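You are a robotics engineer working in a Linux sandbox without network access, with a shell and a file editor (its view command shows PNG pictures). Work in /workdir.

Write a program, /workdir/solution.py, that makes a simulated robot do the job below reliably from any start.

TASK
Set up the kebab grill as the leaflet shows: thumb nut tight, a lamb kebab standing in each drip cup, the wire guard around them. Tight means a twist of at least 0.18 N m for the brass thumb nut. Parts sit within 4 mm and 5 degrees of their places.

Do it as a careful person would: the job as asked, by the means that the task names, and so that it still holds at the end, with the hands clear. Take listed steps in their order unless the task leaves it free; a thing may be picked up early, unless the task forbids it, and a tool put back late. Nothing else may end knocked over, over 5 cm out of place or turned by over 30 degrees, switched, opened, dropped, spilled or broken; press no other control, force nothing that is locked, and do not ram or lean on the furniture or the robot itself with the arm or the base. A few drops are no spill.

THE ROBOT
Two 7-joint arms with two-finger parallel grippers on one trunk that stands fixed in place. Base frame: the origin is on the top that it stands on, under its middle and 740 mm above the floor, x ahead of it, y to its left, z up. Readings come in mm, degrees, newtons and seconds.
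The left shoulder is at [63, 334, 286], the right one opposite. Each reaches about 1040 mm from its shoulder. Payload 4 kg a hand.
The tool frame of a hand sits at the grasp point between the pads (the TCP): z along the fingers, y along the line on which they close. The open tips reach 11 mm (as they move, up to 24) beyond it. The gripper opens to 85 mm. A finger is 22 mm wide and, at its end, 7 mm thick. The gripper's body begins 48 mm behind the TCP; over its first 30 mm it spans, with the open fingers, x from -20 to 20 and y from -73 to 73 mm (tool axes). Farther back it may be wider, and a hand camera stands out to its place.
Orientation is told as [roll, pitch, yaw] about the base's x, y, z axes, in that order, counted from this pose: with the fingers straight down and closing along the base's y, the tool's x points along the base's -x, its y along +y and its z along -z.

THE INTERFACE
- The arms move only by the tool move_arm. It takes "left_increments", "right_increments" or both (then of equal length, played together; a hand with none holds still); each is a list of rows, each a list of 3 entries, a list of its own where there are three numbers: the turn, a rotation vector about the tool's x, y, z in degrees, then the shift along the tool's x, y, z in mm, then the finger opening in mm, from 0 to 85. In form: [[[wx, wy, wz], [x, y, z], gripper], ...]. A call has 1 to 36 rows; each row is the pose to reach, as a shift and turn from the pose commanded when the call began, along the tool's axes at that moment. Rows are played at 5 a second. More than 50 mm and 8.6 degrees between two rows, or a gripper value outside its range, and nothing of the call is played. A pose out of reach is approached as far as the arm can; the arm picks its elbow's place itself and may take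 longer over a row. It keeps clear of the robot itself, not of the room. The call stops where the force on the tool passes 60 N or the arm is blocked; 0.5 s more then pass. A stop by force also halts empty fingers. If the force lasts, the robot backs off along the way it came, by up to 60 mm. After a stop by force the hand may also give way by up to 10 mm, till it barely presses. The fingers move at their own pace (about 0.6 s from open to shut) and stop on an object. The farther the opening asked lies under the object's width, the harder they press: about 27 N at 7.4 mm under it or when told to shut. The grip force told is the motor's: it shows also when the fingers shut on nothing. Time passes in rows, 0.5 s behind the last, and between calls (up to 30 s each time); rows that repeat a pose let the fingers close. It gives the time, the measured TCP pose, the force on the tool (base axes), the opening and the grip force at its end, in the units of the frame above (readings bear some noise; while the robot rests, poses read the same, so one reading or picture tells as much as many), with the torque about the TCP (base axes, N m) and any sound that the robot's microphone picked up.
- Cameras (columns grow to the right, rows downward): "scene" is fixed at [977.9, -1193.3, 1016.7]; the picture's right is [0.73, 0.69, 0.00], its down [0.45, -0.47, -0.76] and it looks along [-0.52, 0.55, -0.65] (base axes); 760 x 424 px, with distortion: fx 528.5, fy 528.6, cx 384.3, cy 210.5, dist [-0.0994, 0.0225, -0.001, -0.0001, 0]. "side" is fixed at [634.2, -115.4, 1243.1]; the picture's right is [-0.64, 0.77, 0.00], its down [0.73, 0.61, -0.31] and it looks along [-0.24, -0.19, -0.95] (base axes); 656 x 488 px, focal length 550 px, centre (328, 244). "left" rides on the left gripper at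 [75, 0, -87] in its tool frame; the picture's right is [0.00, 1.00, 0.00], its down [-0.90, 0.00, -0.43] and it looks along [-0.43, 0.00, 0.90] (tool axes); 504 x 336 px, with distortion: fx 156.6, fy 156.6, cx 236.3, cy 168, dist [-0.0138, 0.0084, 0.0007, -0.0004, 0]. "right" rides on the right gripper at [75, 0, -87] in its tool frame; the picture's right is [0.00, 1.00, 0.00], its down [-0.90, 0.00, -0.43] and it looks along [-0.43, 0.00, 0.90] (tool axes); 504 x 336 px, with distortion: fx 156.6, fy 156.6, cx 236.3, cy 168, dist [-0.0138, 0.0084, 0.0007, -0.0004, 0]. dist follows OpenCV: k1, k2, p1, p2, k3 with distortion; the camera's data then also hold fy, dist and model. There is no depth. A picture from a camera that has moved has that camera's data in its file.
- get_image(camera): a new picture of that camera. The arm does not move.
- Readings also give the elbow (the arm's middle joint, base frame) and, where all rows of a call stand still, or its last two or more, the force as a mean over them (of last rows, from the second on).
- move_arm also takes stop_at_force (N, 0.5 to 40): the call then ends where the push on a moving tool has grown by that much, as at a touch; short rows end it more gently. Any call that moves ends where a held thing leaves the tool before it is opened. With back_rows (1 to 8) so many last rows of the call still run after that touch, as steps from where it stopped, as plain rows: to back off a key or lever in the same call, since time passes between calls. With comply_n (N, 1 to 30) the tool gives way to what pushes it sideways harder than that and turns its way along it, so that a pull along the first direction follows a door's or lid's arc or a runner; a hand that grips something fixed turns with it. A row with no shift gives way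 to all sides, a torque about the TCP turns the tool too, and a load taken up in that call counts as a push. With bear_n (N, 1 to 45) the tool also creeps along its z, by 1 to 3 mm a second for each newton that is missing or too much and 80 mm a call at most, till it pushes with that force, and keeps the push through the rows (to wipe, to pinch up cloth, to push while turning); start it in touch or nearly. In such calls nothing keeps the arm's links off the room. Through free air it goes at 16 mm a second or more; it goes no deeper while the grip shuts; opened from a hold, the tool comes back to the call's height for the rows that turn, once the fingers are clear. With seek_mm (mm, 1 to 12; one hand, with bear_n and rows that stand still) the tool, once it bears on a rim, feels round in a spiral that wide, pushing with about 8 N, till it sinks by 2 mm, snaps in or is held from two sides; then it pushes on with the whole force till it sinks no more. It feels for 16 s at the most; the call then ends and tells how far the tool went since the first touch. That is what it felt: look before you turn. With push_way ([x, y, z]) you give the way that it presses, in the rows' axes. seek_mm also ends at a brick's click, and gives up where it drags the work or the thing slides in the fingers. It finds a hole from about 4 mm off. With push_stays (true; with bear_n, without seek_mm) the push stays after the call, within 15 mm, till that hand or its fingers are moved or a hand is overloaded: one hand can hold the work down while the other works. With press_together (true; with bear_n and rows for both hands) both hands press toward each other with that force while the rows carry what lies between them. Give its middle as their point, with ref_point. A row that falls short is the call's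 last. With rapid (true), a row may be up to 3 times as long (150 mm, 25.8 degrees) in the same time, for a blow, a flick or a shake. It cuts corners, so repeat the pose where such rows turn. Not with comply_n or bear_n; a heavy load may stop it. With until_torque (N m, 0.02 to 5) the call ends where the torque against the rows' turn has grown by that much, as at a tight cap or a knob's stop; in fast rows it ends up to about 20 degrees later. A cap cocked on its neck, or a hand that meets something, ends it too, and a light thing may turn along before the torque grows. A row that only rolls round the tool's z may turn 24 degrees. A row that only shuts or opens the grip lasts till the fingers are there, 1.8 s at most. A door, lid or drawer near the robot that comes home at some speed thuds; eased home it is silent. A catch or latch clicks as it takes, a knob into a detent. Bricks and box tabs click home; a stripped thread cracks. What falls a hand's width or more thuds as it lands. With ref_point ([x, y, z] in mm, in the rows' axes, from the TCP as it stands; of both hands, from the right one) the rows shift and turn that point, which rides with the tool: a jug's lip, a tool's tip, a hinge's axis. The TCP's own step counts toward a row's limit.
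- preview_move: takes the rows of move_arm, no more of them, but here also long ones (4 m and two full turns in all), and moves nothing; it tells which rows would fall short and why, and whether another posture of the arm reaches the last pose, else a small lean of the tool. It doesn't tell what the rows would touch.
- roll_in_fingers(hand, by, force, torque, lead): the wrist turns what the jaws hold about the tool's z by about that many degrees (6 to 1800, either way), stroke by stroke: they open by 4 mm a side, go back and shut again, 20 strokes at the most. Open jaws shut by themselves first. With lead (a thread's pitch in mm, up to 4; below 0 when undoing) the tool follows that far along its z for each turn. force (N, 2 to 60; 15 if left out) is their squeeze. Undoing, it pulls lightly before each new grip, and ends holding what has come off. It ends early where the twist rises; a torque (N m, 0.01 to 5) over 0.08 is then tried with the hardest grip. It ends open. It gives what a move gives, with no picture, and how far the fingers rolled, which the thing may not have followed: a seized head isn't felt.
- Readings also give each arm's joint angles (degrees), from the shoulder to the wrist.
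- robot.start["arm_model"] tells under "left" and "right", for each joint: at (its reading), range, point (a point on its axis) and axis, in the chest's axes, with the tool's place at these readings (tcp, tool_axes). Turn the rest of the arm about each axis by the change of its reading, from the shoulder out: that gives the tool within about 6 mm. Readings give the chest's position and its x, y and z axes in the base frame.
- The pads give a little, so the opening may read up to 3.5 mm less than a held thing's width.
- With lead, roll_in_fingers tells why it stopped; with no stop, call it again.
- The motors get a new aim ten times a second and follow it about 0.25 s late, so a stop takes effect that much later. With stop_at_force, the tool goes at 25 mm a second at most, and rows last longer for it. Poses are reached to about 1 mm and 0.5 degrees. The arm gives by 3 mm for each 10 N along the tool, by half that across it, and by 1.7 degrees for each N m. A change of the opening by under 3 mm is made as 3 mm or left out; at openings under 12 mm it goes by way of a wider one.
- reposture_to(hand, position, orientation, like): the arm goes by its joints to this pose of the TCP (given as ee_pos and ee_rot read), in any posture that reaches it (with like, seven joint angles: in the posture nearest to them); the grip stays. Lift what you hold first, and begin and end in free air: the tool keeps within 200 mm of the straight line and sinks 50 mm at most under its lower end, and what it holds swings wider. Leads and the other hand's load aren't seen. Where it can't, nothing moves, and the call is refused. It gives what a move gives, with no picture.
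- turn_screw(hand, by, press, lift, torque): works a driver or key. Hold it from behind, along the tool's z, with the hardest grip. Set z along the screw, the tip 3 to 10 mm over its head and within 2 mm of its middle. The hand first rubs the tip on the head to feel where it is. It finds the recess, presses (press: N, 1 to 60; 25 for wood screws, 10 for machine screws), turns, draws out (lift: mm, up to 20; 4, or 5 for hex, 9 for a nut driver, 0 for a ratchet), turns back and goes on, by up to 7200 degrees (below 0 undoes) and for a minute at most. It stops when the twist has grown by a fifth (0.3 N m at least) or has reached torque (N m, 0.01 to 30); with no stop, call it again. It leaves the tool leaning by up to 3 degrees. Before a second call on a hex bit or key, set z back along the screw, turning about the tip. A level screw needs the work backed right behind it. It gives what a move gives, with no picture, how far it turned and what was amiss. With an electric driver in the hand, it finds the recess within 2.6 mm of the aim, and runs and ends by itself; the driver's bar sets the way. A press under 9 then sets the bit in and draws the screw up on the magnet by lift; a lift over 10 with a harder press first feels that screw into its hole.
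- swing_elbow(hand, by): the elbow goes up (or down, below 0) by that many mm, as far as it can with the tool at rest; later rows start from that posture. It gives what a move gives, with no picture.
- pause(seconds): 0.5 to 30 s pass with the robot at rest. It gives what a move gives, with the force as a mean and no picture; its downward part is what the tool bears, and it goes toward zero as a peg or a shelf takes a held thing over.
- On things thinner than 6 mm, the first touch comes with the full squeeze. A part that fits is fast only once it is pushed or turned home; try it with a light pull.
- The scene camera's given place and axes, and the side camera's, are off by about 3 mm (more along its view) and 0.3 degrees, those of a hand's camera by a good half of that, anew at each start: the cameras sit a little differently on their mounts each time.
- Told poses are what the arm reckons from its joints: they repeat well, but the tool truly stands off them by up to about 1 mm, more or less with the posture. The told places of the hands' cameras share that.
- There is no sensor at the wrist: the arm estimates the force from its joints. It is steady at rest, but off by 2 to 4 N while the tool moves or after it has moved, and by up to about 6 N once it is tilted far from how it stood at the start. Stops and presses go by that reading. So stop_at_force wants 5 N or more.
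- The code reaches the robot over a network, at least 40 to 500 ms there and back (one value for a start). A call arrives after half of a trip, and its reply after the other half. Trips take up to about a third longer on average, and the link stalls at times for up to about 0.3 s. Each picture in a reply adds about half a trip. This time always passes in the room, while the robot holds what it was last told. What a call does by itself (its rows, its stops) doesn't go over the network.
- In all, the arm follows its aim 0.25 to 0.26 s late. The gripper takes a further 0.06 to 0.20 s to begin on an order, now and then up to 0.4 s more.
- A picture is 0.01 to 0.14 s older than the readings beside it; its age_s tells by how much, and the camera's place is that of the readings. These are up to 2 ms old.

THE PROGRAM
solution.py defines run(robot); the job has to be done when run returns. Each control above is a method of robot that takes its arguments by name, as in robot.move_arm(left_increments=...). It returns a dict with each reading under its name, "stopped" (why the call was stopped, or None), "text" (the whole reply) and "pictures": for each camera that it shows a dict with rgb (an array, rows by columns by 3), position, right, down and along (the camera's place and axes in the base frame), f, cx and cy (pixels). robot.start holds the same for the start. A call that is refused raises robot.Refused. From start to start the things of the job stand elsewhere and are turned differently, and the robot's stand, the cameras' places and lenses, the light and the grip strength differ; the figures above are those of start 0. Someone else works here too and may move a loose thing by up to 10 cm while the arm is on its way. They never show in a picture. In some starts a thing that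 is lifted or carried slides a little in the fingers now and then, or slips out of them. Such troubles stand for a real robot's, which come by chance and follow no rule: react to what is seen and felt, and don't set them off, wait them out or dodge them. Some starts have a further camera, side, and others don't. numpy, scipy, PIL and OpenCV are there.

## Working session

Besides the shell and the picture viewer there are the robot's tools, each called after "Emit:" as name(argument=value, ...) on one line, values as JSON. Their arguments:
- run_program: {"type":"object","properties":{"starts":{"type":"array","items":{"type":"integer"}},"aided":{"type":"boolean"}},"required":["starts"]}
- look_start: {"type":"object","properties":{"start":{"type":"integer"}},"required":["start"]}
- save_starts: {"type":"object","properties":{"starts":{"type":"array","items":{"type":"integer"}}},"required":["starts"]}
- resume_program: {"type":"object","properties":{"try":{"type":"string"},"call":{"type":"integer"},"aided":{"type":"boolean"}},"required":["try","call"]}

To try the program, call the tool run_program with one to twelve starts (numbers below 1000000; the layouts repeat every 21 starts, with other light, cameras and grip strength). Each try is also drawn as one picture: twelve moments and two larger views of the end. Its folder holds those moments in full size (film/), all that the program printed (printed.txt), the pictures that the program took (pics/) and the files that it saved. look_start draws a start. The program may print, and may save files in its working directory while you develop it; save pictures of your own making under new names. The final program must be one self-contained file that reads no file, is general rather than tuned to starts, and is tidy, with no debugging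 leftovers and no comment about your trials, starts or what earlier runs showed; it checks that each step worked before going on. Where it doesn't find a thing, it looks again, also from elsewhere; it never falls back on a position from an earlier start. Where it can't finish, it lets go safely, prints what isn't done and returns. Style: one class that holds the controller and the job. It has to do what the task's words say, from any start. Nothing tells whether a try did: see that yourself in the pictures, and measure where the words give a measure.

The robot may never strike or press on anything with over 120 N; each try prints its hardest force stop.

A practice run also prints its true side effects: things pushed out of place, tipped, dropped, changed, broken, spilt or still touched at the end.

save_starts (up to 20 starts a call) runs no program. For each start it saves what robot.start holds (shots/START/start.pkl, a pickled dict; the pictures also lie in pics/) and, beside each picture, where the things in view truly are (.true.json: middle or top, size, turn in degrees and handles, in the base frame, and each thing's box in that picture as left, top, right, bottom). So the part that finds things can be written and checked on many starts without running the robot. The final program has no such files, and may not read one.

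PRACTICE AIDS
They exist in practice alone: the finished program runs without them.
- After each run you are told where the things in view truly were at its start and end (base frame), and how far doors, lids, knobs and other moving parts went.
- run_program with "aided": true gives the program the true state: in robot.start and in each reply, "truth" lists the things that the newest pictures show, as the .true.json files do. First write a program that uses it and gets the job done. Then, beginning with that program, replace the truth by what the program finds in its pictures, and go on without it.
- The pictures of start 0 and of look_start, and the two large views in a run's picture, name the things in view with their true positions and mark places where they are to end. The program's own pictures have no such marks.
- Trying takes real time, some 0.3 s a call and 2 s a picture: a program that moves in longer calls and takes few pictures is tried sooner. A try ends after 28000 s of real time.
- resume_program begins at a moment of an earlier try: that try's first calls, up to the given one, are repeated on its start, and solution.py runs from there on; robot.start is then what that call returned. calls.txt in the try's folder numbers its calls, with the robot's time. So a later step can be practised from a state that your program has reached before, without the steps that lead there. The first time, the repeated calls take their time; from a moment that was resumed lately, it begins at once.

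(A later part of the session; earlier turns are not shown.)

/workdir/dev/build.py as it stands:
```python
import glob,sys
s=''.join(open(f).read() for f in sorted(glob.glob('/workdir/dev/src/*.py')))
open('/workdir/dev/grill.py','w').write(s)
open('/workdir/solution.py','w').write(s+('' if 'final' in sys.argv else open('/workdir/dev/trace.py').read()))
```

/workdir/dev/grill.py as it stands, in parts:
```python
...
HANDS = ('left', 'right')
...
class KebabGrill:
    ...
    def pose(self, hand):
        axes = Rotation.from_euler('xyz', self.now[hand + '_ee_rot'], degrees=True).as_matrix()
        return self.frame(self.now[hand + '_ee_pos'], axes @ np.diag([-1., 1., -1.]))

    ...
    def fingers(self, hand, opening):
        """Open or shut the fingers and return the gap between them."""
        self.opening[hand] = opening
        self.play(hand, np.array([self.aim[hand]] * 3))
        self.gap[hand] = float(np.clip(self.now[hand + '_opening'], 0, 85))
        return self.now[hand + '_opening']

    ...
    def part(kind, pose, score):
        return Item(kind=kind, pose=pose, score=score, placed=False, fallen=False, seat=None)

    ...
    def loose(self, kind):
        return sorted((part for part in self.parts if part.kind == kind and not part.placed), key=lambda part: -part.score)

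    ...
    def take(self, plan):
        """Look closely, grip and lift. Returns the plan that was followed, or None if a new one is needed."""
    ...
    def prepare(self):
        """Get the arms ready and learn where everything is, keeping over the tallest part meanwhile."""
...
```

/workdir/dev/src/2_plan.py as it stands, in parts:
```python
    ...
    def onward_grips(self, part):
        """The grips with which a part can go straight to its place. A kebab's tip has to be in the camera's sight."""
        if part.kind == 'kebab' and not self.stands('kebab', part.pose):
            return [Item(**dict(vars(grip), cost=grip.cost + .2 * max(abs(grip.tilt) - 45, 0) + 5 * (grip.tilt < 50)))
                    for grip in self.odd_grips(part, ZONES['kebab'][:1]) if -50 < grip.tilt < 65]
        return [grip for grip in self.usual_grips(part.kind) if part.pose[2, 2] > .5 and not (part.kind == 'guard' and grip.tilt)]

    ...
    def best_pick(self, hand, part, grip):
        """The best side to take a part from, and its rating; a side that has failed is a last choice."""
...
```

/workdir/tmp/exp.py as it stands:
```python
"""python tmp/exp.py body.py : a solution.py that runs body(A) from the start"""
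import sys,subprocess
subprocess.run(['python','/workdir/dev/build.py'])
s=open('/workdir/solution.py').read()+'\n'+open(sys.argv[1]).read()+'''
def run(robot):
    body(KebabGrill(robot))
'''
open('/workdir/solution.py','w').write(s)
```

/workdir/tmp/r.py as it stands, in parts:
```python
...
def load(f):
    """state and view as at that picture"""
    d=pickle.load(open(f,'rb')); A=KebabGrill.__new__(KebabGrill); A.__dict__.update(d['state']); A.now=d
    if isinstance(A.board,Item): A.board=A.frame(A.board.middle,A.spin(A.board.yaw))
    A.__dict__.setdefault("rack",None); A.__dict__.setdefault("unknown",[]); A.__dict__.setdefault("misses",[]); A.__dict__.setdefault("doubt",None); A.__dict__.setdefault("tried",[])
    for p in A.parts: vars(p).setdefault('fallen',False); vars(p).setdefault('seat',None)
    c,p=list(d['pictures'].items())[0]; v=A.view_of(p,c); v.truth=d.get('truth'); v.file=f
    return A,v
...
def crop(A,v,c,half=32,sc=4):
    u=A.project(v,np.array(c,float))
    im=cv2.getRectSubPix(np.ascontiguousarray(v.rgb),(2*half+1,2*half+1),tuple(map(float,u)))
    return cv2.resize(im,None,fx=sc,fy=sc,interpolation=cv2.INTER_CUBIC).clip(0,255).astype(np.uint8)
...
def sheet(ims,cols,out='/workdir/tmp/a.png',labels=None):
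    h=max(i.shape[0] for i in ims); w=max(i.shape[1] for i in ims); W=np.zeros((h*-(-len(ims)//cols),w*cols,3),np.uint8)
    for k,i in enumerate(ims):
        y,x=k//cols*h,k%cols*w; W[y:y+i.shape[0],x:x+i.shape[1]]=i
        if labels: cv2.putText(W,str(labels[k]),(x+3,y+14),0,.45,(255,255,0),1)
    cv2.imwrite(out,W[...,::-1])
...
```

```bash
cd /workdir/runs; grep -v 'no way' 042_start107/log.txt | awk '/== choose kebab/{p=1} p' | grep -vE 'track|lean [0-9.]+ score' | cut -c1-170 | head -75; grep -n -i 'broken' -r 0*/printed.txt | head
```

```text
[828|33] == choose kebab[ 208.6 -135.5   10. ]/0 seat 4 right score 15.9 lean 15>15 
[832|33] examine [72] kebab[ 208.3 -135.4   10. ]/0 moved [-0.3  0.1  0. ] [65.]
[833|33] examine [72, 73] kebab[ 208.7 -135.2   10. ]/0 moved [0.4 0.2 0. ] [65. 73.]
[844|34] hold 74 foot moved [-2.9  0.   1.1] turned [-0.  -0.8  0. ] 16 score 30 
[844|34] hole 74 [-3.5  2.5 10. ]
[844|34] take ok op 12.0 F [1.4, 0.1, -1.9] stop 
[848|35] hold 75 foot moved [ 0.6 -0.   0.3] turned [-0.1  0.4  0. ] 12 score 31 
[861|35] lower height -0.8 op 12.0 F [-0.7, 1.0, 1.8] stop stopped in row 5 (right hand 
[861|36] hold 76 foot moved [-0.7  0.4  0.7] turned [-0.1 -0.2  0. ] 12 score 23 
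[870|37] seated 78 kebab[ 181.9 -319.9   58. ]/2 [0. 0. 0.] [62.] 
[870|37] == choose kebab[298.6 -75.9  10. ]/0 seat 3 left score 15.3 lean 15>15 
[882|37] examine [79] kebab[300.  -75.7  10. ]/0 moved [1.4 0.2 0. ] [57.]
[883|37] examine [79, 80] kebab[300.6 -75.8  10. ]/0 moved [ 0.6 -0.1  0. ] [57. 54.]
[895|38] hold 81 foot moved [-5.6 -0.   1.6] turned [-0.1 -1.8  0. ] 17 score 20 
[895|38] hole 81 [-5.  -3.5 10. ]
[895|38] take ok op 12.0 F [2.2, -0.2, -2.5] stop 
[899|39] hold 82 foot moved [-0.   0.8  0.3] turned [-0.2  0.   0.1] 10 score 22 
[911|39] lower height -0.4 op 12.0 F [1.2, 1.1, -0.6] stop stopped in row 8 (left hand) 
[911|41] hold 83 foot moved [-0.3 -1.   0.6] turned [ 0.3 -0.2 -0.1] 13 score 22 
[921|41] seated 85 kebab[ 183.1 -261.4   58. ]/3 [0. 0. 0.] [37.] 
[921|43] wander 8
[921|44] == choose kebab[236.2 -76.   10. ]/0 seat 5 right score 16.0 lean 15>15 
[935|44] examine [86] kebab[238.8 -76.   10. ]/0 moved [2.6 0.  0. ] [57.]
[936|45] examine [86, 87] kebab[238.7 -75.8  10. ]/0 moved [-0.1  0.2  0. ] [56. 60.]
[948|46] hold 88 foot moved [-4.3 -0.4  1.1] turned [-0.  -1.2  0. ] 8 score 29 
[948|46] hole 88 [-1.5 -4.5 10. ]
[948|46] take ok op 12.0 F [-0.2, 1.3, -2.6] stop 
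[958|48] hold 89 foot moved [ 1.4  0.1 -0.1] turned [-0.   0.6  0. ] 13 score 31 
[972|48] lower height -0.4 op 12.0 F [-1.3, -0.3, 1.3] stop stopped in row 6 (right han 
[972|50] hold 90 foot moved [0.3 0.4 0.4] turned [-0.1  0.2  0. ] 10 score 32 
[981|51] seated 92 kebab[ 228.2 -359.4   58. ]/3 [0. 0. 0.] [68.] 
[981|51] == choose kebab[357.9 -83.6  10. ]/0 seat 2 left score 15.2 lean 15>15 
[991|52] examine [93] kebab[359.9 -85.7  10. ]/0 moved [ 2.  -2.1  0. ] [52.]
[992|52] examine [93, 94] kebab[360.  -85.9  10. ]/0 moved [ 0.1 -0.2  0. ] [52. 63.]
[1001|53] hold 95 foot moved [-6.9  0.5  1.9] turned [-0.2 -2.   0. ] 3 score 22 
[1001|53] hole 95 [-2.5  7.  10. ]
[1001|53] take ok op 11.1 F [1.6, 0.4, -2.2] stop 
[1010|55] hold 96 foot moved [0.1 0.6 0.3] turned [-0.2  0.2  0. ] 10 score 22 
[1022|55] lower height -0.6 op 11.1 F [3.0, 0.4, 0.9] stop stopped in row 8 (left hand): 
[1022|56] hold 97 foot moved [-0.3 -0.1  0.4] turned [-0.1 -0.   0. ] 13 score 21 
[1031|57] seated 99 kebab[ 230.6 -226.5   58. ]/3 [0. 0. 0.] [58.] 
[1031|58] wander 3
[1031|58] == choose kebab[ 321.2 -132.5   10. ]/0 seat 6 right score 16.0 lean 15>15 
[1041|58] examine [100] kebab[ 321.2 -135.7   10. ]/0 moved [ 0.1 -3.2  0. ] [59.]
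[1042|58] examine [100, 101] kebab[ 322.2 -135.8   10. ]/0 moved [ 1.  -0.1  0. ] [59. 62.]
[1054|59] hold 102 foot moved [ 3.8 -0.3 -1.1] turned [ 0.   1.8 -0. ] 17 score 33 
[1054|59] hole 102 [ 4.   3.5 10. ]
[1054|59] take ok op 12.4 F [-0.2, -0.2, -3.2] stop 
[1057|61] hold 103 foot moved [ 0.5 -0.1  0.1] turned [-0.   0.4  0. ] 16 score 36 
[1070|61] lower height -0.2 op 12.4 F [-1.1, -0.6, 0.0] stop stopped in row 6 (right han 
[1070|63] hold 104 foot moved [-0.5 -0.   0.6] turned [ 0.  -0.1 -0. ] 13 score 37 
[1079|63] seated 106 kebab[ 285.7 -345.7   58. ]/2 [0. 0. 0.] [73.] 
[1079|63] == choose kebab[ 380.2 -127.6   10. ]/0 seat 1 left score 15.2 lean 15>15 
[1092|64] examine [107] kebab[ 378.8 -126.4   10. ]/0 moved [-1.4  1.2  0. ] [60.]
[1100|64] examine [107, 108] kebab[ 378.9 -126.2   10. ]/0 moved [0.  0.2 0. ] [59. 50.]
[1111|65] hold 109 foot moved [ 2.8  0.5 -0.5] turned [-0.2  1.   0.1] 8 score 20 
[1111|65] hole 109 [ 5. -1. 10.]
[1111|65] take ok op 11.1 F [2.8, -2.4, -2.5] stop 
[1114|66] hold 110 foot moved [0.8 0.7 0.1] turned [-0.1  0.5  0. ] 6 score 22 
[1128|66] lower height -0.8 op 11.1 F [3.4, -1.8, 0.7] stop stopped in row 8 (left hand) 
[1128|67] hold 111 foot moved [ 1.1 -0.4  0.1] turned [ 0.1  0.5 -0. ] 8 score 24 
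[1138|68] seated 113 kebab[ 288.  -240.3   58. ]/2 [0. 0. 0.] [52.] 
[1138|69] wander 6
[1138|69] == choose kebab[ 260.6 -127.8   10. ]/0 seat 0 right score 16.0 lean 15>15 
[1148|69] examine [114] kebab[ 258.3 -124.    10. ]/0 moved [-2.3  3.8  0. ] [68.]
[1149|69] examine [114, 115] kebab[ 259.5 -124.4   10. ]/0 moved [ 1.3 -0.5  0. ] [63. 69.]
[1159|71] hold 116 foot moved [ 1.5  0.9 -0.4] turned [-0.4  1.4  0.1] 17 score 31 
[1159|71] hole 116 [ 3. -3. 10.]
[1159|71] take ok op 11.5 F [-1.3, 1.2, -2.4] stop 
[1166|72] hold 117 foot moved [-0.1  0.3  0.3] turned [-0.2  0.1  0.1] 15 score 31 
[1179|72] lower height -0.4 op 11.5 F [0.3, 0.4, 2.3] stop stopped in row 6 (right hand) 
[1179|74] hold 118 foot moved [ 0.1 -0.2  0.7] turned [-0.   0.2  0. ] 17 score 32 
[1189|74] seated 120 kebab[ 312.5 -292.1   58. ]/3 [0. 0. 0.] [72.] 
[1210|76] -- search [ 244.1 -292.     0. ] 124 fallen [] missing []
[1210|77] == choose guard[261.1 171.4   0.4]/0 seat None right score 14.3 lean 0>0 
```

```bash
cd /workdir/runs; cat 042_start107/calls.txt | awk '$2>775 && $2<850' ; cd ../tmp; ls ../runs/042_start107/*lift_kebab*; python - <<'E'
from r import *
ims=[];lab=[]
for f in sorted(glob.glob('/workdir/runs/042_start107/*_lift_kebab.pkl')):
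    A,v=load(f); p=A.load[v.camera]; P=v.tool@p.hold
    ims.append(crop(A,v,P[:3,3]+130*P[:3,2],50,3.5)); lab.append(f[-18:-15]+' %s'%p.grip.tilt)
sheet(ims,4,labels=lab)
E
```

```text
364 777.6 s move_arm
365 781.4 s move_arm
366 781.5 s get_image
367 786.1 s move_arm
368 788.7 s move_arm
369 790.7 s swing_elbow
370 790.7 s get_image
371 793.8 s move_arm
372 796.7 s move_arm
373 796.8 s get_image
374 799.0 s move_arm
375 799.8 s move_arm
376 800.5 s move_arm
377 801.3 s move_arm
378 803.2 s move_arm
379 804.8 s move_arm
380 806.0 s move_arm
381 809.0 s move_arm
382 811.8 s move_arm
383 813.5 s swing_elbow
384 813.5 s get_image
385 814.4 s move_arm
386 815.2 s move_arm
387 816.9 s move_arm
388 819.7 s move_arm
389 821.0 s move_arm
390 822.2 s move_arm
391 825.2 s move_arm
392 828.2 s move_arm
393 828.2 s get_image
394 831.7 s move_arm
395 831.8 s get_image
396 833.0 s move_arm
397 833.1 s get_image
398 835.2 s move_arm
399 836.0 s move_arm
400 836.9 s move_arm
401 838.8 s move_arm
402 840.2 s move_arm
403 842.4 s move_arm
404 843.9 s move_arm
405 844.0 s get_image
406 848.2 s move_arm
407 848.3 s get_image
../runs/042_start107/074_lift_kebab.pkl
../runs/042_start107/081_lift_kebab.pkl
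../runs/042_start107/088_lift_kebab.pkl
../runs/042_start107/095_lift_kebab.pkl
../runs/042_start107/102_lift_kebab.pkl
../runs/042_start107/109_lift_kebab.pkl
../runs/042_start107/116_lift_kebab.pkl
```

View /workdir/tmp/a.png

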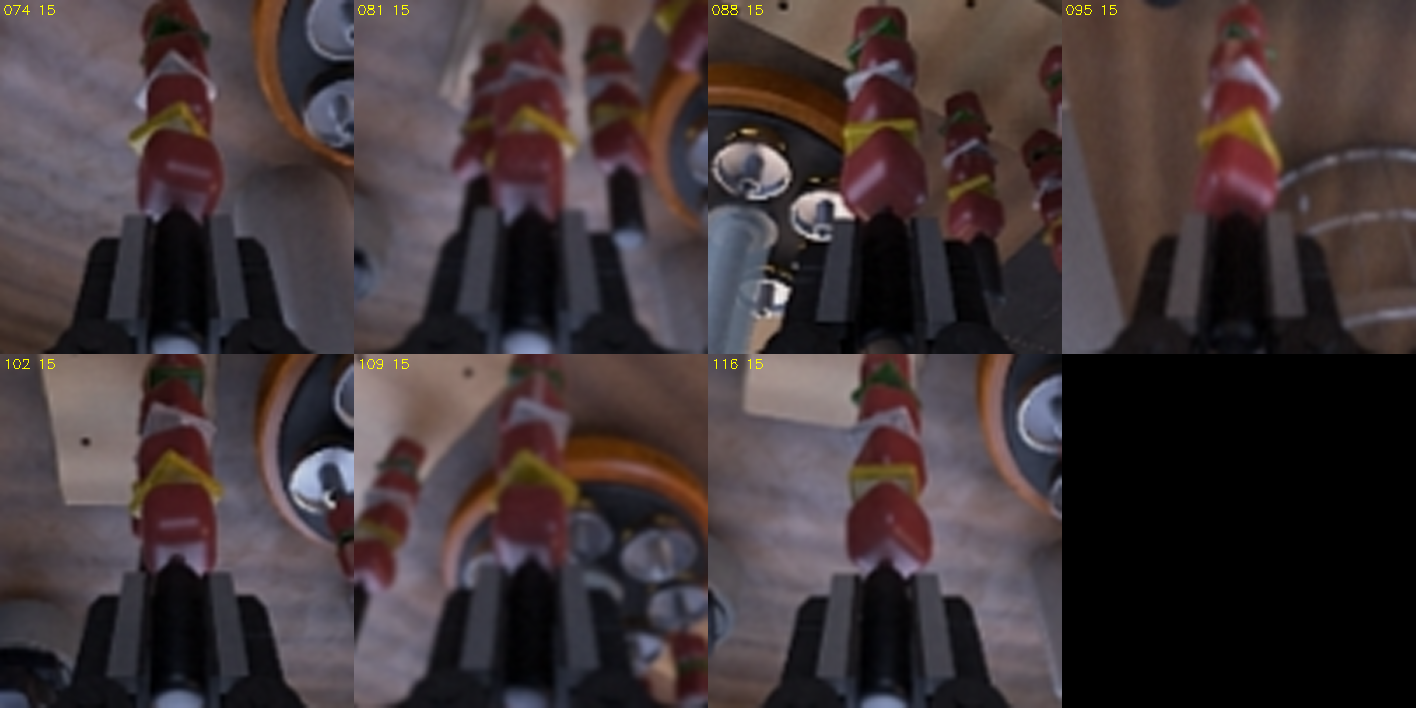

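```bash
cd /workdir/tmp; cat > b5.py <<'E'
def body(A):
    A.prepare()
    K=type(A); state={}
    def squeeze(s,hand,part,grip):
        out=[]
        for rep in range(4):
            line=''
            for o in state['steps']:
                s.fingers(hand,o)
                if o<19: line+=f" {s.now[hand+'_grasp_force']:.0f}/{s.now[hand+'_opening']:.1f}"
                if s.now[hand+'_grasp_force']>14: break
            out.append(line); s.fingers(hand,26.)
        print(part.pose[:2,3].round(),hand[0],state['steps'][1:],'|'.join(out))
        return False
    K.squeeze=squeeze
    ks=sorted(A.loose('kebab'),key=lambda p:(p.pose[1,3]>A.rack[1,3],-p.pose[0,3]))
    for g,steps in zip(ks,[(19,7),(19,12.6,9.5,6.4),(19,13.6,10.5,7.4),(19,11.6,8.5,5.4),(19,12.6,9.5,6.4)]):
        state['steps']=steps
        grips=A.onward_grips(g)[:1]
        (sc,pick),h,grip=max([(A.best_pick(h,g,grip),h,grip) for h in HANDS for grip in grips],key=lambda c:c[0][0])
        plan=Item(score=sc,part=g,hand=h,grip=grip,goal=None,pick=pick,put=pick,grips=grips)
        K.plan=lambda s,part,*a,**k: Item(**dict(vars(plan),pick=s.best_pick(h,g,grip)[1]))
        try: A.take(plan)
        except RuntimeError as e: pass
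E
python exp.py b5.py
```

```text
(no output)
```

Emit:
run_program(starts=[107,110,47,60,48,116], aided=true)

```text
start 107: the program ran to its end; ended at 331 s after 209 calls; force stops 0; side effects: kebab0 broken; kebab2 broken; picture: runs/043_start107/film.png
truly, at the start (base frame, mm): orange grill base middle [243.0, -292.0, 102.0], turned 89.0 degrees; ceramic ring middle [145.0, -490.0, 14.0], turned 110.0 degrees; glass tube middle [245.0, -841.0, 23.0], turned 180.0 degrees; tube cap middle [223.0, -524.0, 17.0], turned -95.0 degrees; drip cup middle [404.0, -757.0, 21.0], turned 179.0 degrees; lamb kebab middle [383.0, -129.0, 100.0], turned 90.0 degrees; drip cup middle [417.0, -627.0, 27.0], turned -69.0 degrees; lamb kebab middle [323.0, -132.0, 100.0], turned 140.0 degrees; drip cup middle [375.0, -553.0, 27.0], turned 90.0 degrees; lamb kebab middle [263.0, -129.0, 100.0], turned -170.0 degrees; drip cup middle [450.0, -313.0, 17.0], turned -48.0 degrees; lamb kebab middle [207.0, -133.0, 100.0], turned -120.0 degrees; drip cup middle [321.0, -639.0, 27.0], turned 62.0 degrees; lamb kebab middle [357.0, -81.0, 100.0], turned -70.0 degrees; drip cup middle [156.0, -613.0, 22.0], turned -175.0 degrees; lamb kebab middle [297.0, -77.0, 100.0], turned -20.0 degrees
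truly, at the end (base frame, mm): orange grill base middle [243.0, -292.0, 102.0], turned 89.0 degrees; ceramic ring middle [145.0, -490.0, 14.0], turned 110.0 degrees; glass tube middle [245.0, -841.0, 23.0], turned 180.0 degrees; tube cap middle [223.0, -524.0, 17.0], turned -95.0 degrees; drip cup middle [404.0, -757.0, 21.0], turned 179.0 degrees; lamb kebab middle [382.0, -128.0, 100.0], turned 88.0 degrees; drip cup middle [417.0, -627.0, 27.0], turned -69.0 degrees; lamb kebab middle [323.0, -133.0, 100.0], turned 140.0 degrees; drip cup middle [375.0, -553.0, 27.0], turned 90.0 degrees; lamb kebab middle [262.0, -130.0, 100.0], turned -172.0 degrees; drip cup middle [450.0, -313.0, 17.0], turned -48.0 degrees; lamb kebab middle [208.0, -133.0, 100.0], turned -120.0 degrees; drip cup middle [321.0, -639.0, 27.0], turned 62.0 degrees; lamb kebab middle [357.0, -82.0, 100.0], turned -71.0 degrees; drip cup middle [156.0, -613.0, 22.0], turned -175.0 degrees; lamb kebab middle [298.0, -77.0, 100.0], turned -20.0 degrees
[ 381. -128.] r (7,)  23/11.1| 22/11.1| 22/11.1| 23/11.1
[ 321. -133.] r (12.6, 9.5, 6.4)  5/13.7 24/13.2| 5/13.7 21/13.2| 5/13.7 21/13.2| 5/13.7 21/13.2
[ 262. -127.] l (13.6, 10.5, 7.4)  1/14.1 14/13.7 22/11.5| 0/13.7 5/12.4 24/11.5| 0/13.7 5/12.4 24/11.5| 0/13.7 6/12.0 22/11.5
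[ 210. -135.] l (11.6, 8.5, 5.4)  10/13.7 22/12.4| 40/12.4| 0/21.2 24/12.4| 5/12.8 22/12.4
[359. -84.] r (12.6, 9.5, 6.4)  5/13.7 21/13.2| 5/13.7 21/13.2| 4/13.7 21/13.2| 4/13.7 21/13.2

start 110: the program ran to its end; ended at 303 s after 203 calls; force stops 0; side effects: kebab1 broken; picture: runs/043_start110/film.png
truly, at the start (base frame, mm): orange grill base middle [245.0, 0.0, 102.0], turned 90.0 degrees; ceramic ring middle [215.0, -179.0, 19.0], turned 90.0 degrees; glass tube middle [274.0, -487.0, 65.0], turned -142.0 degrees; tube cap middle [152.0, -268.0, 9.0], turned 178.0 degrees; drip cup middle [401.0, -390.0, 27.0], turned -177.0 degrees; lamb kebab middle [383.0, 171.0, 100.0], turned 90.0 degrees; drip cup middle [372.0, -493.0, 17.0], turned 128.0 degrees; lamb kebab middle [323.0, 168.0, 100.0], turned 140.0 degrees; drip cup middle [375.0, -253.0, 27.0], turned 90.0 degrees; lamb kebab middle [263.0, 171.0, 100.0], turned -170.0 degrees; drip cup middle [436.0, -151.0, 21.0], turned -103.0 degrees; lamb kebab middle [207.0, 167.0, 100.0], turned -120.0 degrees; drip cup middle [279.0, -397.0, 27.0], turned 94.0 degrees; lamb kebab middle [357.0, 219.0, 100.0], turned -70.0 degrees; drip cup middle [176.0, -341.0, 27.0], turned -175.0 degrees; lamb kebab middle [297.0, 223.0, 100.0], turned -20.0 degrees
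truly, at the end (base frame, mm): orange grill base middle [245.0, 0.0, 102.0], turned 90.0 degrees; ceramic ring middle [215.0, -179.0, 19.0], turned 90.0 degrees; glass tube middle [274.0, -487.0, 65.0], turned -142.0 degrees; tube cap middle [152.0, -268.0, 9.0], turned 178.0 degrees; drip cup middle [401.0, -390.0, 27.0], turned -177.0 degrees; lamb kebab middle [382.0, 171.0, 100.0], turned 90.0 degrees; drip cup middle [372.0, -493.0, 17.0], turned 128.0 degrees; lamb kebab middle [323.0, 166.0, 100.0], turned 139.0 degrees; drip cup middle [375.0, -253.0, 27.0], turned 90.0 degrees; lamb kebab middle [263.0, 171.0, 100.0], turned -170.0 degrees; drip cup middle [436.0, -151.0, 21.0], turned -103.0 degrees; lamb kebab middle [207.0, 167.0, 100.0], turned -121.0 degrees; drip cup middle [279.0, -397.0, 27.0], turned 94.0 degrees; lamb kebab middle [358.0, 217.0, 100.0], turned -71.0 degrees; drip cup middle [176.0, -341.0, 27.0], turned -175.0 degrees; lamb kebab middle [298.0, 223.0, 100.0], turned -20.0 degrees
[381. 173.] l (7,)  25/12.9| 25/12.9| 24/12.9| 24/12.9
[321. 167.] l (12.6, 9.5, 6.4)  0/12.9 13/11.9 26/11.9| 0/12.9 11/12.5 25/11.9| 0/12.9 14/11.9 26/11.9| 0/12.9 12/12.5 26/11.9
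[260. 173.] l (13.6, 10.5, 7.4)  1/13.9 12/13.5 29/13.2| 1/13.9 15/13.2| 2/13.9 12/13.2 25/13.2| 0/14.5 13/13.2 24/13.2
[210. 165.] l (11.6, 8.5, 5.4)  8/13.2 23/12.9| 8/13.2 23/12.9| 8/13.2 23/12.9| 8/13.2 22/12.9
[359. 216.] l (12.6, 9.5, 6.4)  4/13.5 16/13.2| 4/13.5 16/13.2| 4/13.5 17/13.2| 4/13.5 16/13.2

start 47: the program ran to its end; ended at 391 s after 204 calls; force stops 0; side effects: none; picture: runs/043_start47/film.png
truly, at the start (base frame, mm): orange grill base middle [245.0, 0.0, 102.0], turned 90.0 degrees; ceramic ring middle [215.0, -179.0, 19.0], turned 90.0 degrees; glass tube middle [274.0, -487.0, 65.0], turned -142.0 degrees; tube cap middle [152.0, -268.0, 9.0], turned 178.0 degrees; drip cup middle [401.0, -390.0, 27.0], turned -177.0 degrees; lamb kebab middle [383.0, 171.0, 100.0], turned 90.0 degrees; drip cup middle [372.0, -493.0, 17.0], turned 128.0 degrees; lamb kebab middle [323.0, 168.0, 100.0], turned 140.0 degrees; drip cup middle [375.0, -253.0, 27.0], turned 90.0 degrees; lamb kebab middle [263.0, 171.0, 100.0], turned -170.0 degrees; drip cup middle [436.0, -151.0, 21.0], turned -103.0 degrees; lamb kebab middle [207.0, 167.0, 100.0], turned -120.0 degrees; drip cup middle [279.0, -397.0, 27.0], turned 94.0 degrees; lamb kebab middle [357.0, 219.0, 100.0], turned -70.0 degrees; drip cup middle [176.0, -341.0, 27.0], turned -175.0 degrees; lamb kebab middle [297.0, 223.0, 100.0], turned -20.0 degrees
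truly, at the end (base frame, mm): orange grill base middle [245.0, 0.0, 102.0], turned 90.0 degrees; ceramic ring middle [215.0, -179.0, 19.0], turned 90.0 degrees; glass tube middle [274.0, -487.0, 65.0], turned -142.0 degrees; tube cap middle [152.0, -268.0, 9.0], turned 178.0 degrees; drip cup middle [401.0, -390.0, 27.0], turned -177.0 degrees; lamb kebab middle [382.0, 171.0, 100.0], turned 89.0 degrees; drip cup middle [372.0, -493.0, 17.0], turned 128.0 degrees; lamb kebab middle [322.0, 166.0, 100.0], turned 139.0 degrees; drip cup middle [375.0, -253.0, 27.0], turned 90.0 degrees; lamb kebab middle [263.0, 171.0, 100.0], turned -170.0 degrees; drip cup middle [436.0, -151.0, 21.0], turned -103.0 degrees; lamb kebab middle [209.0, 168.0, 100.0], turned -121.0 degrees; drip cup middle [279.0, -397.0, 27.0], turned 94.0 degrees; lamb kebab middle [357.0, 218.0, 100.0], turned -70.0 degrees; drip cup middle [176.0, -341.0, 27.0], turned -175.0 degrees; lamb kebab middle [298.0, 223.0, 100.0], turned -20.0 degrees
[381. 172.] l (7,)  30/12.8| 31/12.8| 31/12.8| 31/12.8
[321. 167.] l (12.6, 9.5, 6.4)  3/13.4 16/13.1| 4/13.4 15/13.1| 3/13.4 15/13.1| 3/13.4 14/13.1
[260. 173.] l (13.6, 10.5, 7.4)  3/14.1 12/13.4 31/13.1| 1/14.4 13/13.1 31/13.1| 1/14.4 13/13.1 31/13.1| 1/14.4 13/13.4 31/13.1
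[209. 165.] r (11.6, 8.5, 5.4)  8/13.4 19/13.1| 8/13.4 20/13.1| 8/13.4 19/13.1| 8/13.4 19/13.1
[360. 215.] l (12.6, 9.5, 6.4)  5/14.1 16/13.1| 3/13.4 17/13.1| 3/13.4 16/13.1| 4/14.1 17/13.1

start 60: the program ran to its end; ended at 346 s after 212 calls; force stops 0; side effects: none; picture: runs/043_start60/film.png
truly, at the start (base frame, mm): orange grill base middle [245.0, -240.0, 102.0], turned 88.0 degrees; ceramic ring middle [224.0, -497.0, 19.0], turned -110.0 degrees; glass tube middle [67.0, -654.0, 22.0], turned 92.0 degrees; tube cap middle [142.0, -475.0, 7.0], turned 125.0 degrees; drip cup middle [281.0, -628.0, 27.0], turned 76.0 degrees; lamb kebab middle [383.0, -79.0, 100.0], turned 90.0 degrees; drip cup middle [357.0, -633.0, 27.0], turned 61.0 degrees; lamb kebab middle [323.0, -82.0, 100.0], turned 140.0 degrees; drip cup middle [375.0, -503.0, 27.0], turned 90.0 degrees; lamb kebab middle [263.0, -79.0, 100.0], turned -170.0 degrees; drip cup middle [450.0, -422.0, 17.0], turned -55.0 degrees; lamb kebab middle [207.0, -83.0, 100.0], turned -120.0 degrees; drip cup middle [257.0, -720.0, 17.0], turned 173.0 degrees; lamb kebab middle [357.0, -31.0, 100.0], turned -70.0 degrees; drip cup middle [355.0, -730.0, 17.0], turned 111.0 degrees; lamb kebab middle [297.0, -27.0, 100.0], turned -20.0 degrees
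truly, at the end (base frame, mm): orange grill base middle [245.0, -240.0, 102.0], turned 88.0 degrees; ceramic ring middle [224.0, -497.0, 19.0], turned -110.0 degrees; glass tube middle [67.0, -654.0, 22.0], turned 92.0 degrees; tube cap middle [142.0, -475.0, 7.0], turned 125.0 degrees; drip cup middle [281.0, -628.0, 27.0], turned 76.0 degrees; lamb kebab middle [381.0, -78.0, 100.0], turned 89.0 degrees; drip cup middle [357.0, -633.0, 27.0], turned 61.0 degrees; lamb kebab middle [322.0, -84.0, 100.0], turned 139.0 degrees; drip cup middle [375.0, -503.0, 27.0], turned 90.0 degrees; lamb kebab middle [262.0, -79.0, 100.0], turned -170.0 degrees; drip cup middle [450.0, -422.0, 17.0], turned -55.0 degrees; lamb kebab middle [207.0, -83.0, 100.0], turned -120.0 degrees; drip cup middle [257.0, -720.0, 17.0], turned 173.0 degrees; lamb kebab middle [358.0, -32.0, 100.0], turned -70.0 degrees; drip cup middle [355.0, -730.0, 17.0], turned 111.0 degrees; lamb kebab middle [298.0, -27.0, 100.0], turned -20.0 degrees
[381. -79.] r (7,)  16/13.3| 13/13.3| 14/13.3| 14/13.3
[322. -83.] l (12.6, 9.5, 6.4)  2/13.5 8/13.3 14/13.3| 3/13.5 9/13.3 14/13.3| 2/13.5 9/13.3 14/13.3| 2/13.5 9/13.3 14/13.3
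[261. -77.] l (13.6, 10.5, 7.4)  2/14.3 7/13.5 13/13.3| 1/14.0 8/13.5 14/13.3| 1/14.0 7/13.5 14/13.3| 1/14.0 7/13.5 14/13.3
[208. -85.] l (11.6, 8.5, 5.4)  4/14.0 12/13.5 25/13.3| 5/13.5 11/13.5 25/13.3| 3/13.5 13/13.3 25/13.3| 4/14.0 13/13.3 25/12.7
[359. -34.] r (12.6, 9.5, 6.4)  2/13.5 9/13.3 14/13.3| 3/13.5 9/13.3 14/13.3| 3/13.5 9/13.3 14/13.3| 2/13.5 9/13.3 14/13.3

start 48: the program ran to its end; ended at 330 s after 212 calls; force stops 0; side effects: kebab2 broken; picture: runs/043_start48/film.png
truly, at the start (base frame, mm): orange grill base middle [244.0, -301.0, 102.0], turned 90.0 degrees; ceramic ring middle [215.0, -479.0, 19.0], turned 90.0 degrees; glass tube middle [66.0, -629.0, 22.0], turned -86.0 degrees; tube cap middle [145.0, -540.0, 7.0], turned -118.0 degrees; drip cup middle [300.0, -699.0, 27.0], turned 134.0 degrees; lamb kebab middle [383.0, -129.0, 100.0], turned 90.0 degrees; drip cup middle [216.0, -780.0, 17.0], turned 109.0 degrees; lamb kebab middle [323.0, -132.0, 100.0], turned 140.0 degrees; drip cup middle [375.0, -553.0, 27.0], turned 90.0 degrees; lamb kebab middle [263.0, -129.0, 100.0], turned -170.0 degrees; drip cup middle [437.0, -491.0, 18.0], turned 178.0 degrees; lamb kebab middle [207.0, -133.0, 100.0], turned -120.0 degrees; drip cup middle [315.0, -781.0, 17.0], turned 132.0 degrees; lamb kebab middle [357.0, -81.0, 100.0], turned -70.0 degrees; drip cup middle [295.0, -627.0, 27.0], turned 90.0 degrees; lamb kebab middle [297.0, -77.0, 100.0], turned -20.0 degrees
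truly, at the end (base frame, mm): orange grill base middle [244.0, -301.0, 102.0], turned 90.0 degrees; ceramic ring middle [215.0, -479.0, 19.0], turned 90.0 degrees; glass tube middle [66.0, -629.0, 22.0], turned -86.0 degrees; tube cap middle [145.0, -540.0, 7.0], turned -118.0 degrees; drip cup middle [300.0, -699.0, 27.0], turned 134.0 degrees; lamb kebab middle [382.0, -129.0, 100.0], turned 89.0 degrees; drip cup middle [216.0, -780.0, 17.0], turned 109.0 degrees; lamb kebab middle [322.0, -133.0, 100.0], turned 139.0 degrees; drip cup middle [375.0, -553.0, 27.0], turned 90.0 degrees; lamb kebab middle [261.0, -129.0, 100.0], turned -168.0 degrees; drip cup middle [437.0, -491.0, 18.0], turned 178.0 degrees; lamb kebab middle [208.0, -133.0, 100.0], turned -120.0 degrees; drip cup middle [315.0, -781.0, 17.0], turned 132.0 degrees; lamb kebab middle [357.0, -82.0, 100.0], turned -72.0 degrees; drip cup middle [295.0, -627.0, 27.0], turned 90.0 degrees; lamb kebab middle [298.0, -77.0, 100.0], turned -20.0 degrees
[ 381. -129.] r (7,)  26/12.5| 25/12.5| 24/12.5| 25/12.5
[ 322. -132.] r (12.6, 9.5, 6.4)  4/13.7 17/13.2| 5/13.7 20/13.2| 4/13.7 20/13.2| 5/13.7 18/13.2
[ 261. -127.] l (13.6, 10.5, 7.4)  1/13.9 15/13.7| 2/13.9 14/13.2| 2/13.9 14/13.2 20/11.5| 0/13.7 7/12.0 24/11.5
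[ 208. -135.] l (11.6, 8.5, 5.4)  7/13.9 25/13.2| 8/13.9 25/13.2| 8/13.9 26/13.2| 8/13.7 26/13.2
[358. -83.] r (12.6, 9.5, 6.4)  5/13.7 21/13.2| 5/13.7 21/13.2| 5/13.7 21/13.2| 5/13.7 21/13.2

start 116: the program ran to its end; ended at 297 s after 195 calls; force stops 0; side effects: none; picture: runs/043_start116/film.png
truly, at the start (base frame, mm): orange grill base middle [245.0, 200.0, 102.0], turned 90.0 degrees; ceramic ring middle [144.0, 7.0, 9.0], turned 175.0 degrees; glass tube middle [283.0, -202.0, 75.0], turned -21.0 degrees; tube cap middle [220.0, -72.0, 17.0], turned -120.0 degrees; drip cup middle [437.0, -199.0, 18.0], turned -56.0 degrees; lamb kebab middle [383.0, 371.0, 100.0], turned 90.0 degrees; drip cup middle [396.0, -297.0, 17.0], turned -101.0 degrees; lamb kebab middle [323.0, 368.0, 100.0], turned 140.0 degrees; drip cup middle [434.0, -93.0, 22.0], turned -129.0 degrees; lamb kebab middle [263.0, 371.0, 100.0], turned -170.0 degrees; drip cup middle [434.0, 11.0, 22.0], turned 102.0 degrees; lamb kebab middle [207.0, 367.0, 100.0], turned -120.0 degrees; drip cup middle [226.0, -274.0, 17.0], turned -166.0 degrees; lamb kebab middle [357.0, 419.0, 100.0], turned -70.0 degrees; drip cup middle [145.0, -259.0, 17.0], turned -6.0 degrees; lamb kebab middle [297.0, 423.0, 100.0], turned -20.0 degrees
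truly, at the end (base frame, mm): orange grill base middle [245.0, 200.0, 102.0], turned 90.0 degrees; ceramic ring middle [144.0, 7.0, 9.0], turned 175.0 degrees; glass tube middle [283.0, -202.0, 75.0], turned -21.0 degrees; tube cap middle [220.0, -72.0, 17.0], turned -120.0 degrees; drip cup middle [437.0, -199.0, 18.0], turned -56.0 degrees; lamb kebab middle [382.0, 372.0, 100.0], turned 90.0 degrees; drip cup middle [396.0, -297.0, 17.0], turned -101.0 degrees; lamb kebab middle [323.0, 366.0, 100.0], turned 140.0 degrees; drip cup middle [434.0, -93.0, 22.0], turned -129.0 degrees; lamb kebab middle [262.0, 370.0, 100.0], turned -170.0 degrees; drip cup middle [434.0, 11.0, 22.0], turned 102.0 degrees; lamb kebab middle [208.0, 367.0, 100.0], turned -120.0 degrees; drip cup middle [226.0, -274.0, 17.0], turned -166.0 degrees; lamb kebab middle [358.0, 418.0, 100.0], turned -71.0 degrees; drip cup middle [145.0, -259.0, 17.0], turned -6.0 degrees; lamb kebab middle [298.0, 423.0, 100.0], turned -20.0 degrees
[381. 372.] l (7,)  27/12.8| 28/12.8| 23/12.8| 24/12.8
[321. 368.] l (12.6, 9.5, 6.4)  2/13.3 16/12.5| 1/13.3 14/12.8 29/12.5| 3/13.3 15/12.5| 1/13.3 14/12.8 29/12.5
[260. 373.] l (13.6, 10.5, 7.4)  2/13.9 12/13.6 25/13.3| 0/14.5 12/13.6 23/12.8| 1/13.9 12/13.3 22/12.8| 0/13.9 10/13.3 23/12.8
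[209. 365.] l (11.6, 8.5, 5.4)  6/13.6 22/13.3| 7/13.6 22/13.3| 7/13.6 23/13.3| 7/13.6 23/13.3
[360. 416.] l (12.6, 9.5, 6.4)  4/13.6 19/13.3| 4/13.6 19/13.3| 4/13.6 19/13.3| 4/13.6 19/13.3
```

```bash
cd /workdir && wc -l dev/src/*.py && grep -n "def squeeze" -A45 dev/src/7_job.py && grep -n "GRIPS" dev/src/*.py && cat tmp/b5.py
```

```text
   111 dev/src/0_head.py
   380 dev/src/1_motion.py
   263 dev/src/2_plan.py
   115 dev/src/3_vision.py
   112 dev/src/4_find.py
   281 dev/src/5_parts.py
   133 dev/src/5_zfallen.py
   208 dev/src/6_scene.py
   435 dev/src/7_job.py
  2038 total
9:    def squeeze(self, hand, part, grip):
10-        """Shut the fingers on a part. Meat must not be crushed: it is gripped step by step, and a kebab's
11-        handle only once nothing wider is in the way."""
12-        steps = np.arange(30., 16., -3.1) if grip.shut is None else [19., grip.shut] if part.kind == 'kebab' else [grip.shut]
13-        for opening in steps:
14-            self.fingers(hand, opening)
15-            if self.now[hand + '_grasp_force'] > 6:
16-                break
17-        return self.holds(hand, grip)
18-
19-    def check_hold(self, hand):
20-        if not self.holds(hand, self.load[hand].grip):
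21-            raise RuntimeError(f'the {self.load[hand].kind} slipped out')
22-
23-    def take(self, plan):
24-        """Look closely, grip and lift. Returns the plan that was followed, or None if a new one is needed."""
25-        part, hand, kind = plan.part, plan.hand, plan.part.kind
26-        planned = part.pose = plan.pick @ np.linalg.inv(plan.grip.local)
27-        large = kind == 'guard' or kind in ('tube', 'kebab') and part.pose[2, 2] < .7
28-        views = self.look(self.top(part), 220. if large else 170., (hand,), self.bearing(plan.pick[:3, 0]), 20. * (kind == 'kebab'))
29-        if views:
30-            self.examine(part, views)
31-        if np.abs(self.apply(part.pose - planned, self.part_points(kind))).max() > 4:
32-            plan = self.plan(part, plan.grips, [plan.goal], (hand,))
33-            if plan is None:
34-                return None
35-            planned = part.pose = plan.pick @ np.linalg.inv(plan.grip.local)
36-        self.misses.append(plan.pick)
37-        self.opening[hand] = self.gap[hand] = plan.grip.gap
38-        if not self.travel(hand, self.shifted(plan.pick, 65 * UP)):
39-            raise RuntimeError(f'there is no clear way to the {kind}')
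40-        self.examine(part, views + [self.snap(hand)])
41-        pick = part.pose @ np.linalg.inv(planned) @ plan.pick
42-        away = UP - pick[2, 1] * pick[:3, 1]
43-        near = self.shifted(pick, 28 * away)
44-        self.move(hand, near, 12., stop_at_force=9)
45-        self.settle(hand, near)
46-        self.move(hand, self.shifted(self.aim[hand], -28 * away), 4., stop_at_force=8)
47-        if np.linalg.norm(self.pose(hand)[:3, 3] - pick[:3, 3]) < 4:
48-            if self.squeeze(hand, part, plan.grip):
49-                self.misses.pop()
50-                self.lift(hand, part, plan.grip)
51-                return plan
52-            self.fingers(hand, plan.grip.gap)
53-        self.move(hand, self.shifted(self.aim[hand], 65 * away), 20.)
54-        raise RuntimeError(f'the fingers did not get hold of the {kind}')
dev/src/0_head.py:69:GRIPS = {
dev/src/2_plan.py:52:        grip, angle = GRIPS[kind], np.radians(max(abs(tilt), .01))
dev/src/2_plan.py:68:        usual, spots = GRIPS[kind], [np.eye(4)]
dev/src/2_plan.py:104:                            width=width, shut=None if meat else max(GRIPS[part.kind].shut, width - 6.5), pivot=pivot, tilt=tilt, odd=True)
dev/src/7_job.py:317:        self.fingers(hand, GRIPS['nut'].gap)
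dev/src/7_job.py:327:        self.opening[hand] = self.gap[hand] = GRIPS['nut'].gap
def body(A):
    A.prepare()
    K=type(A); state={}
    def squeeze(s,hand,part,grip):
        out=[]
        for rep in range(4):
            line=''
            for o in state['steps']:
                s.fingers(hand,o)
                if o<19: line+=f" {s.now[hand+'_grasp_force']:.0f}/{s.now[hand+'_opening']:.1f}"
                if s.now[hand+'_grasp_force']>14: break
            out.append(line); s.fingers(hand,26.)
        print(part.pose[:2,3].round(),hand[0],state['steps'][1:],'|'.join(out))
        return False
    K.squeeze=squeeze
    ks=sorted(A.loose('kebab'),key=lambda p:(p.pose[1,3]>A.rack[1,3],-p.pose[0,3]))
    for g,steps in zip(ks,[(19,7),(19,12.6,9.5,6.4),(19,13.6,10.5,7.4),(19,11.6,8.5,5.4),(19,12.6,9.5,6.4)]):
        state['steps']=steps
        grips=A.onward_grips(g)[:1]
        (sc,pick),h,grip=max([(A.best_pick(h,g,grip),h,grip) for h in HANDS for grip in grips],key=lambda c:c[0][0])
        plan=Item(score=sc,part=g,hand=h,grip=grip,goal=None,pick=pick,put=pick,grips=grips)
        K.plan=lambda s,part,*a,**k: Item(**dict(vars(plan),pick=s.best_pick(h,g,grip)[1]))
        try: A.take(plan)
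        except RuntimeError as e: pass
```

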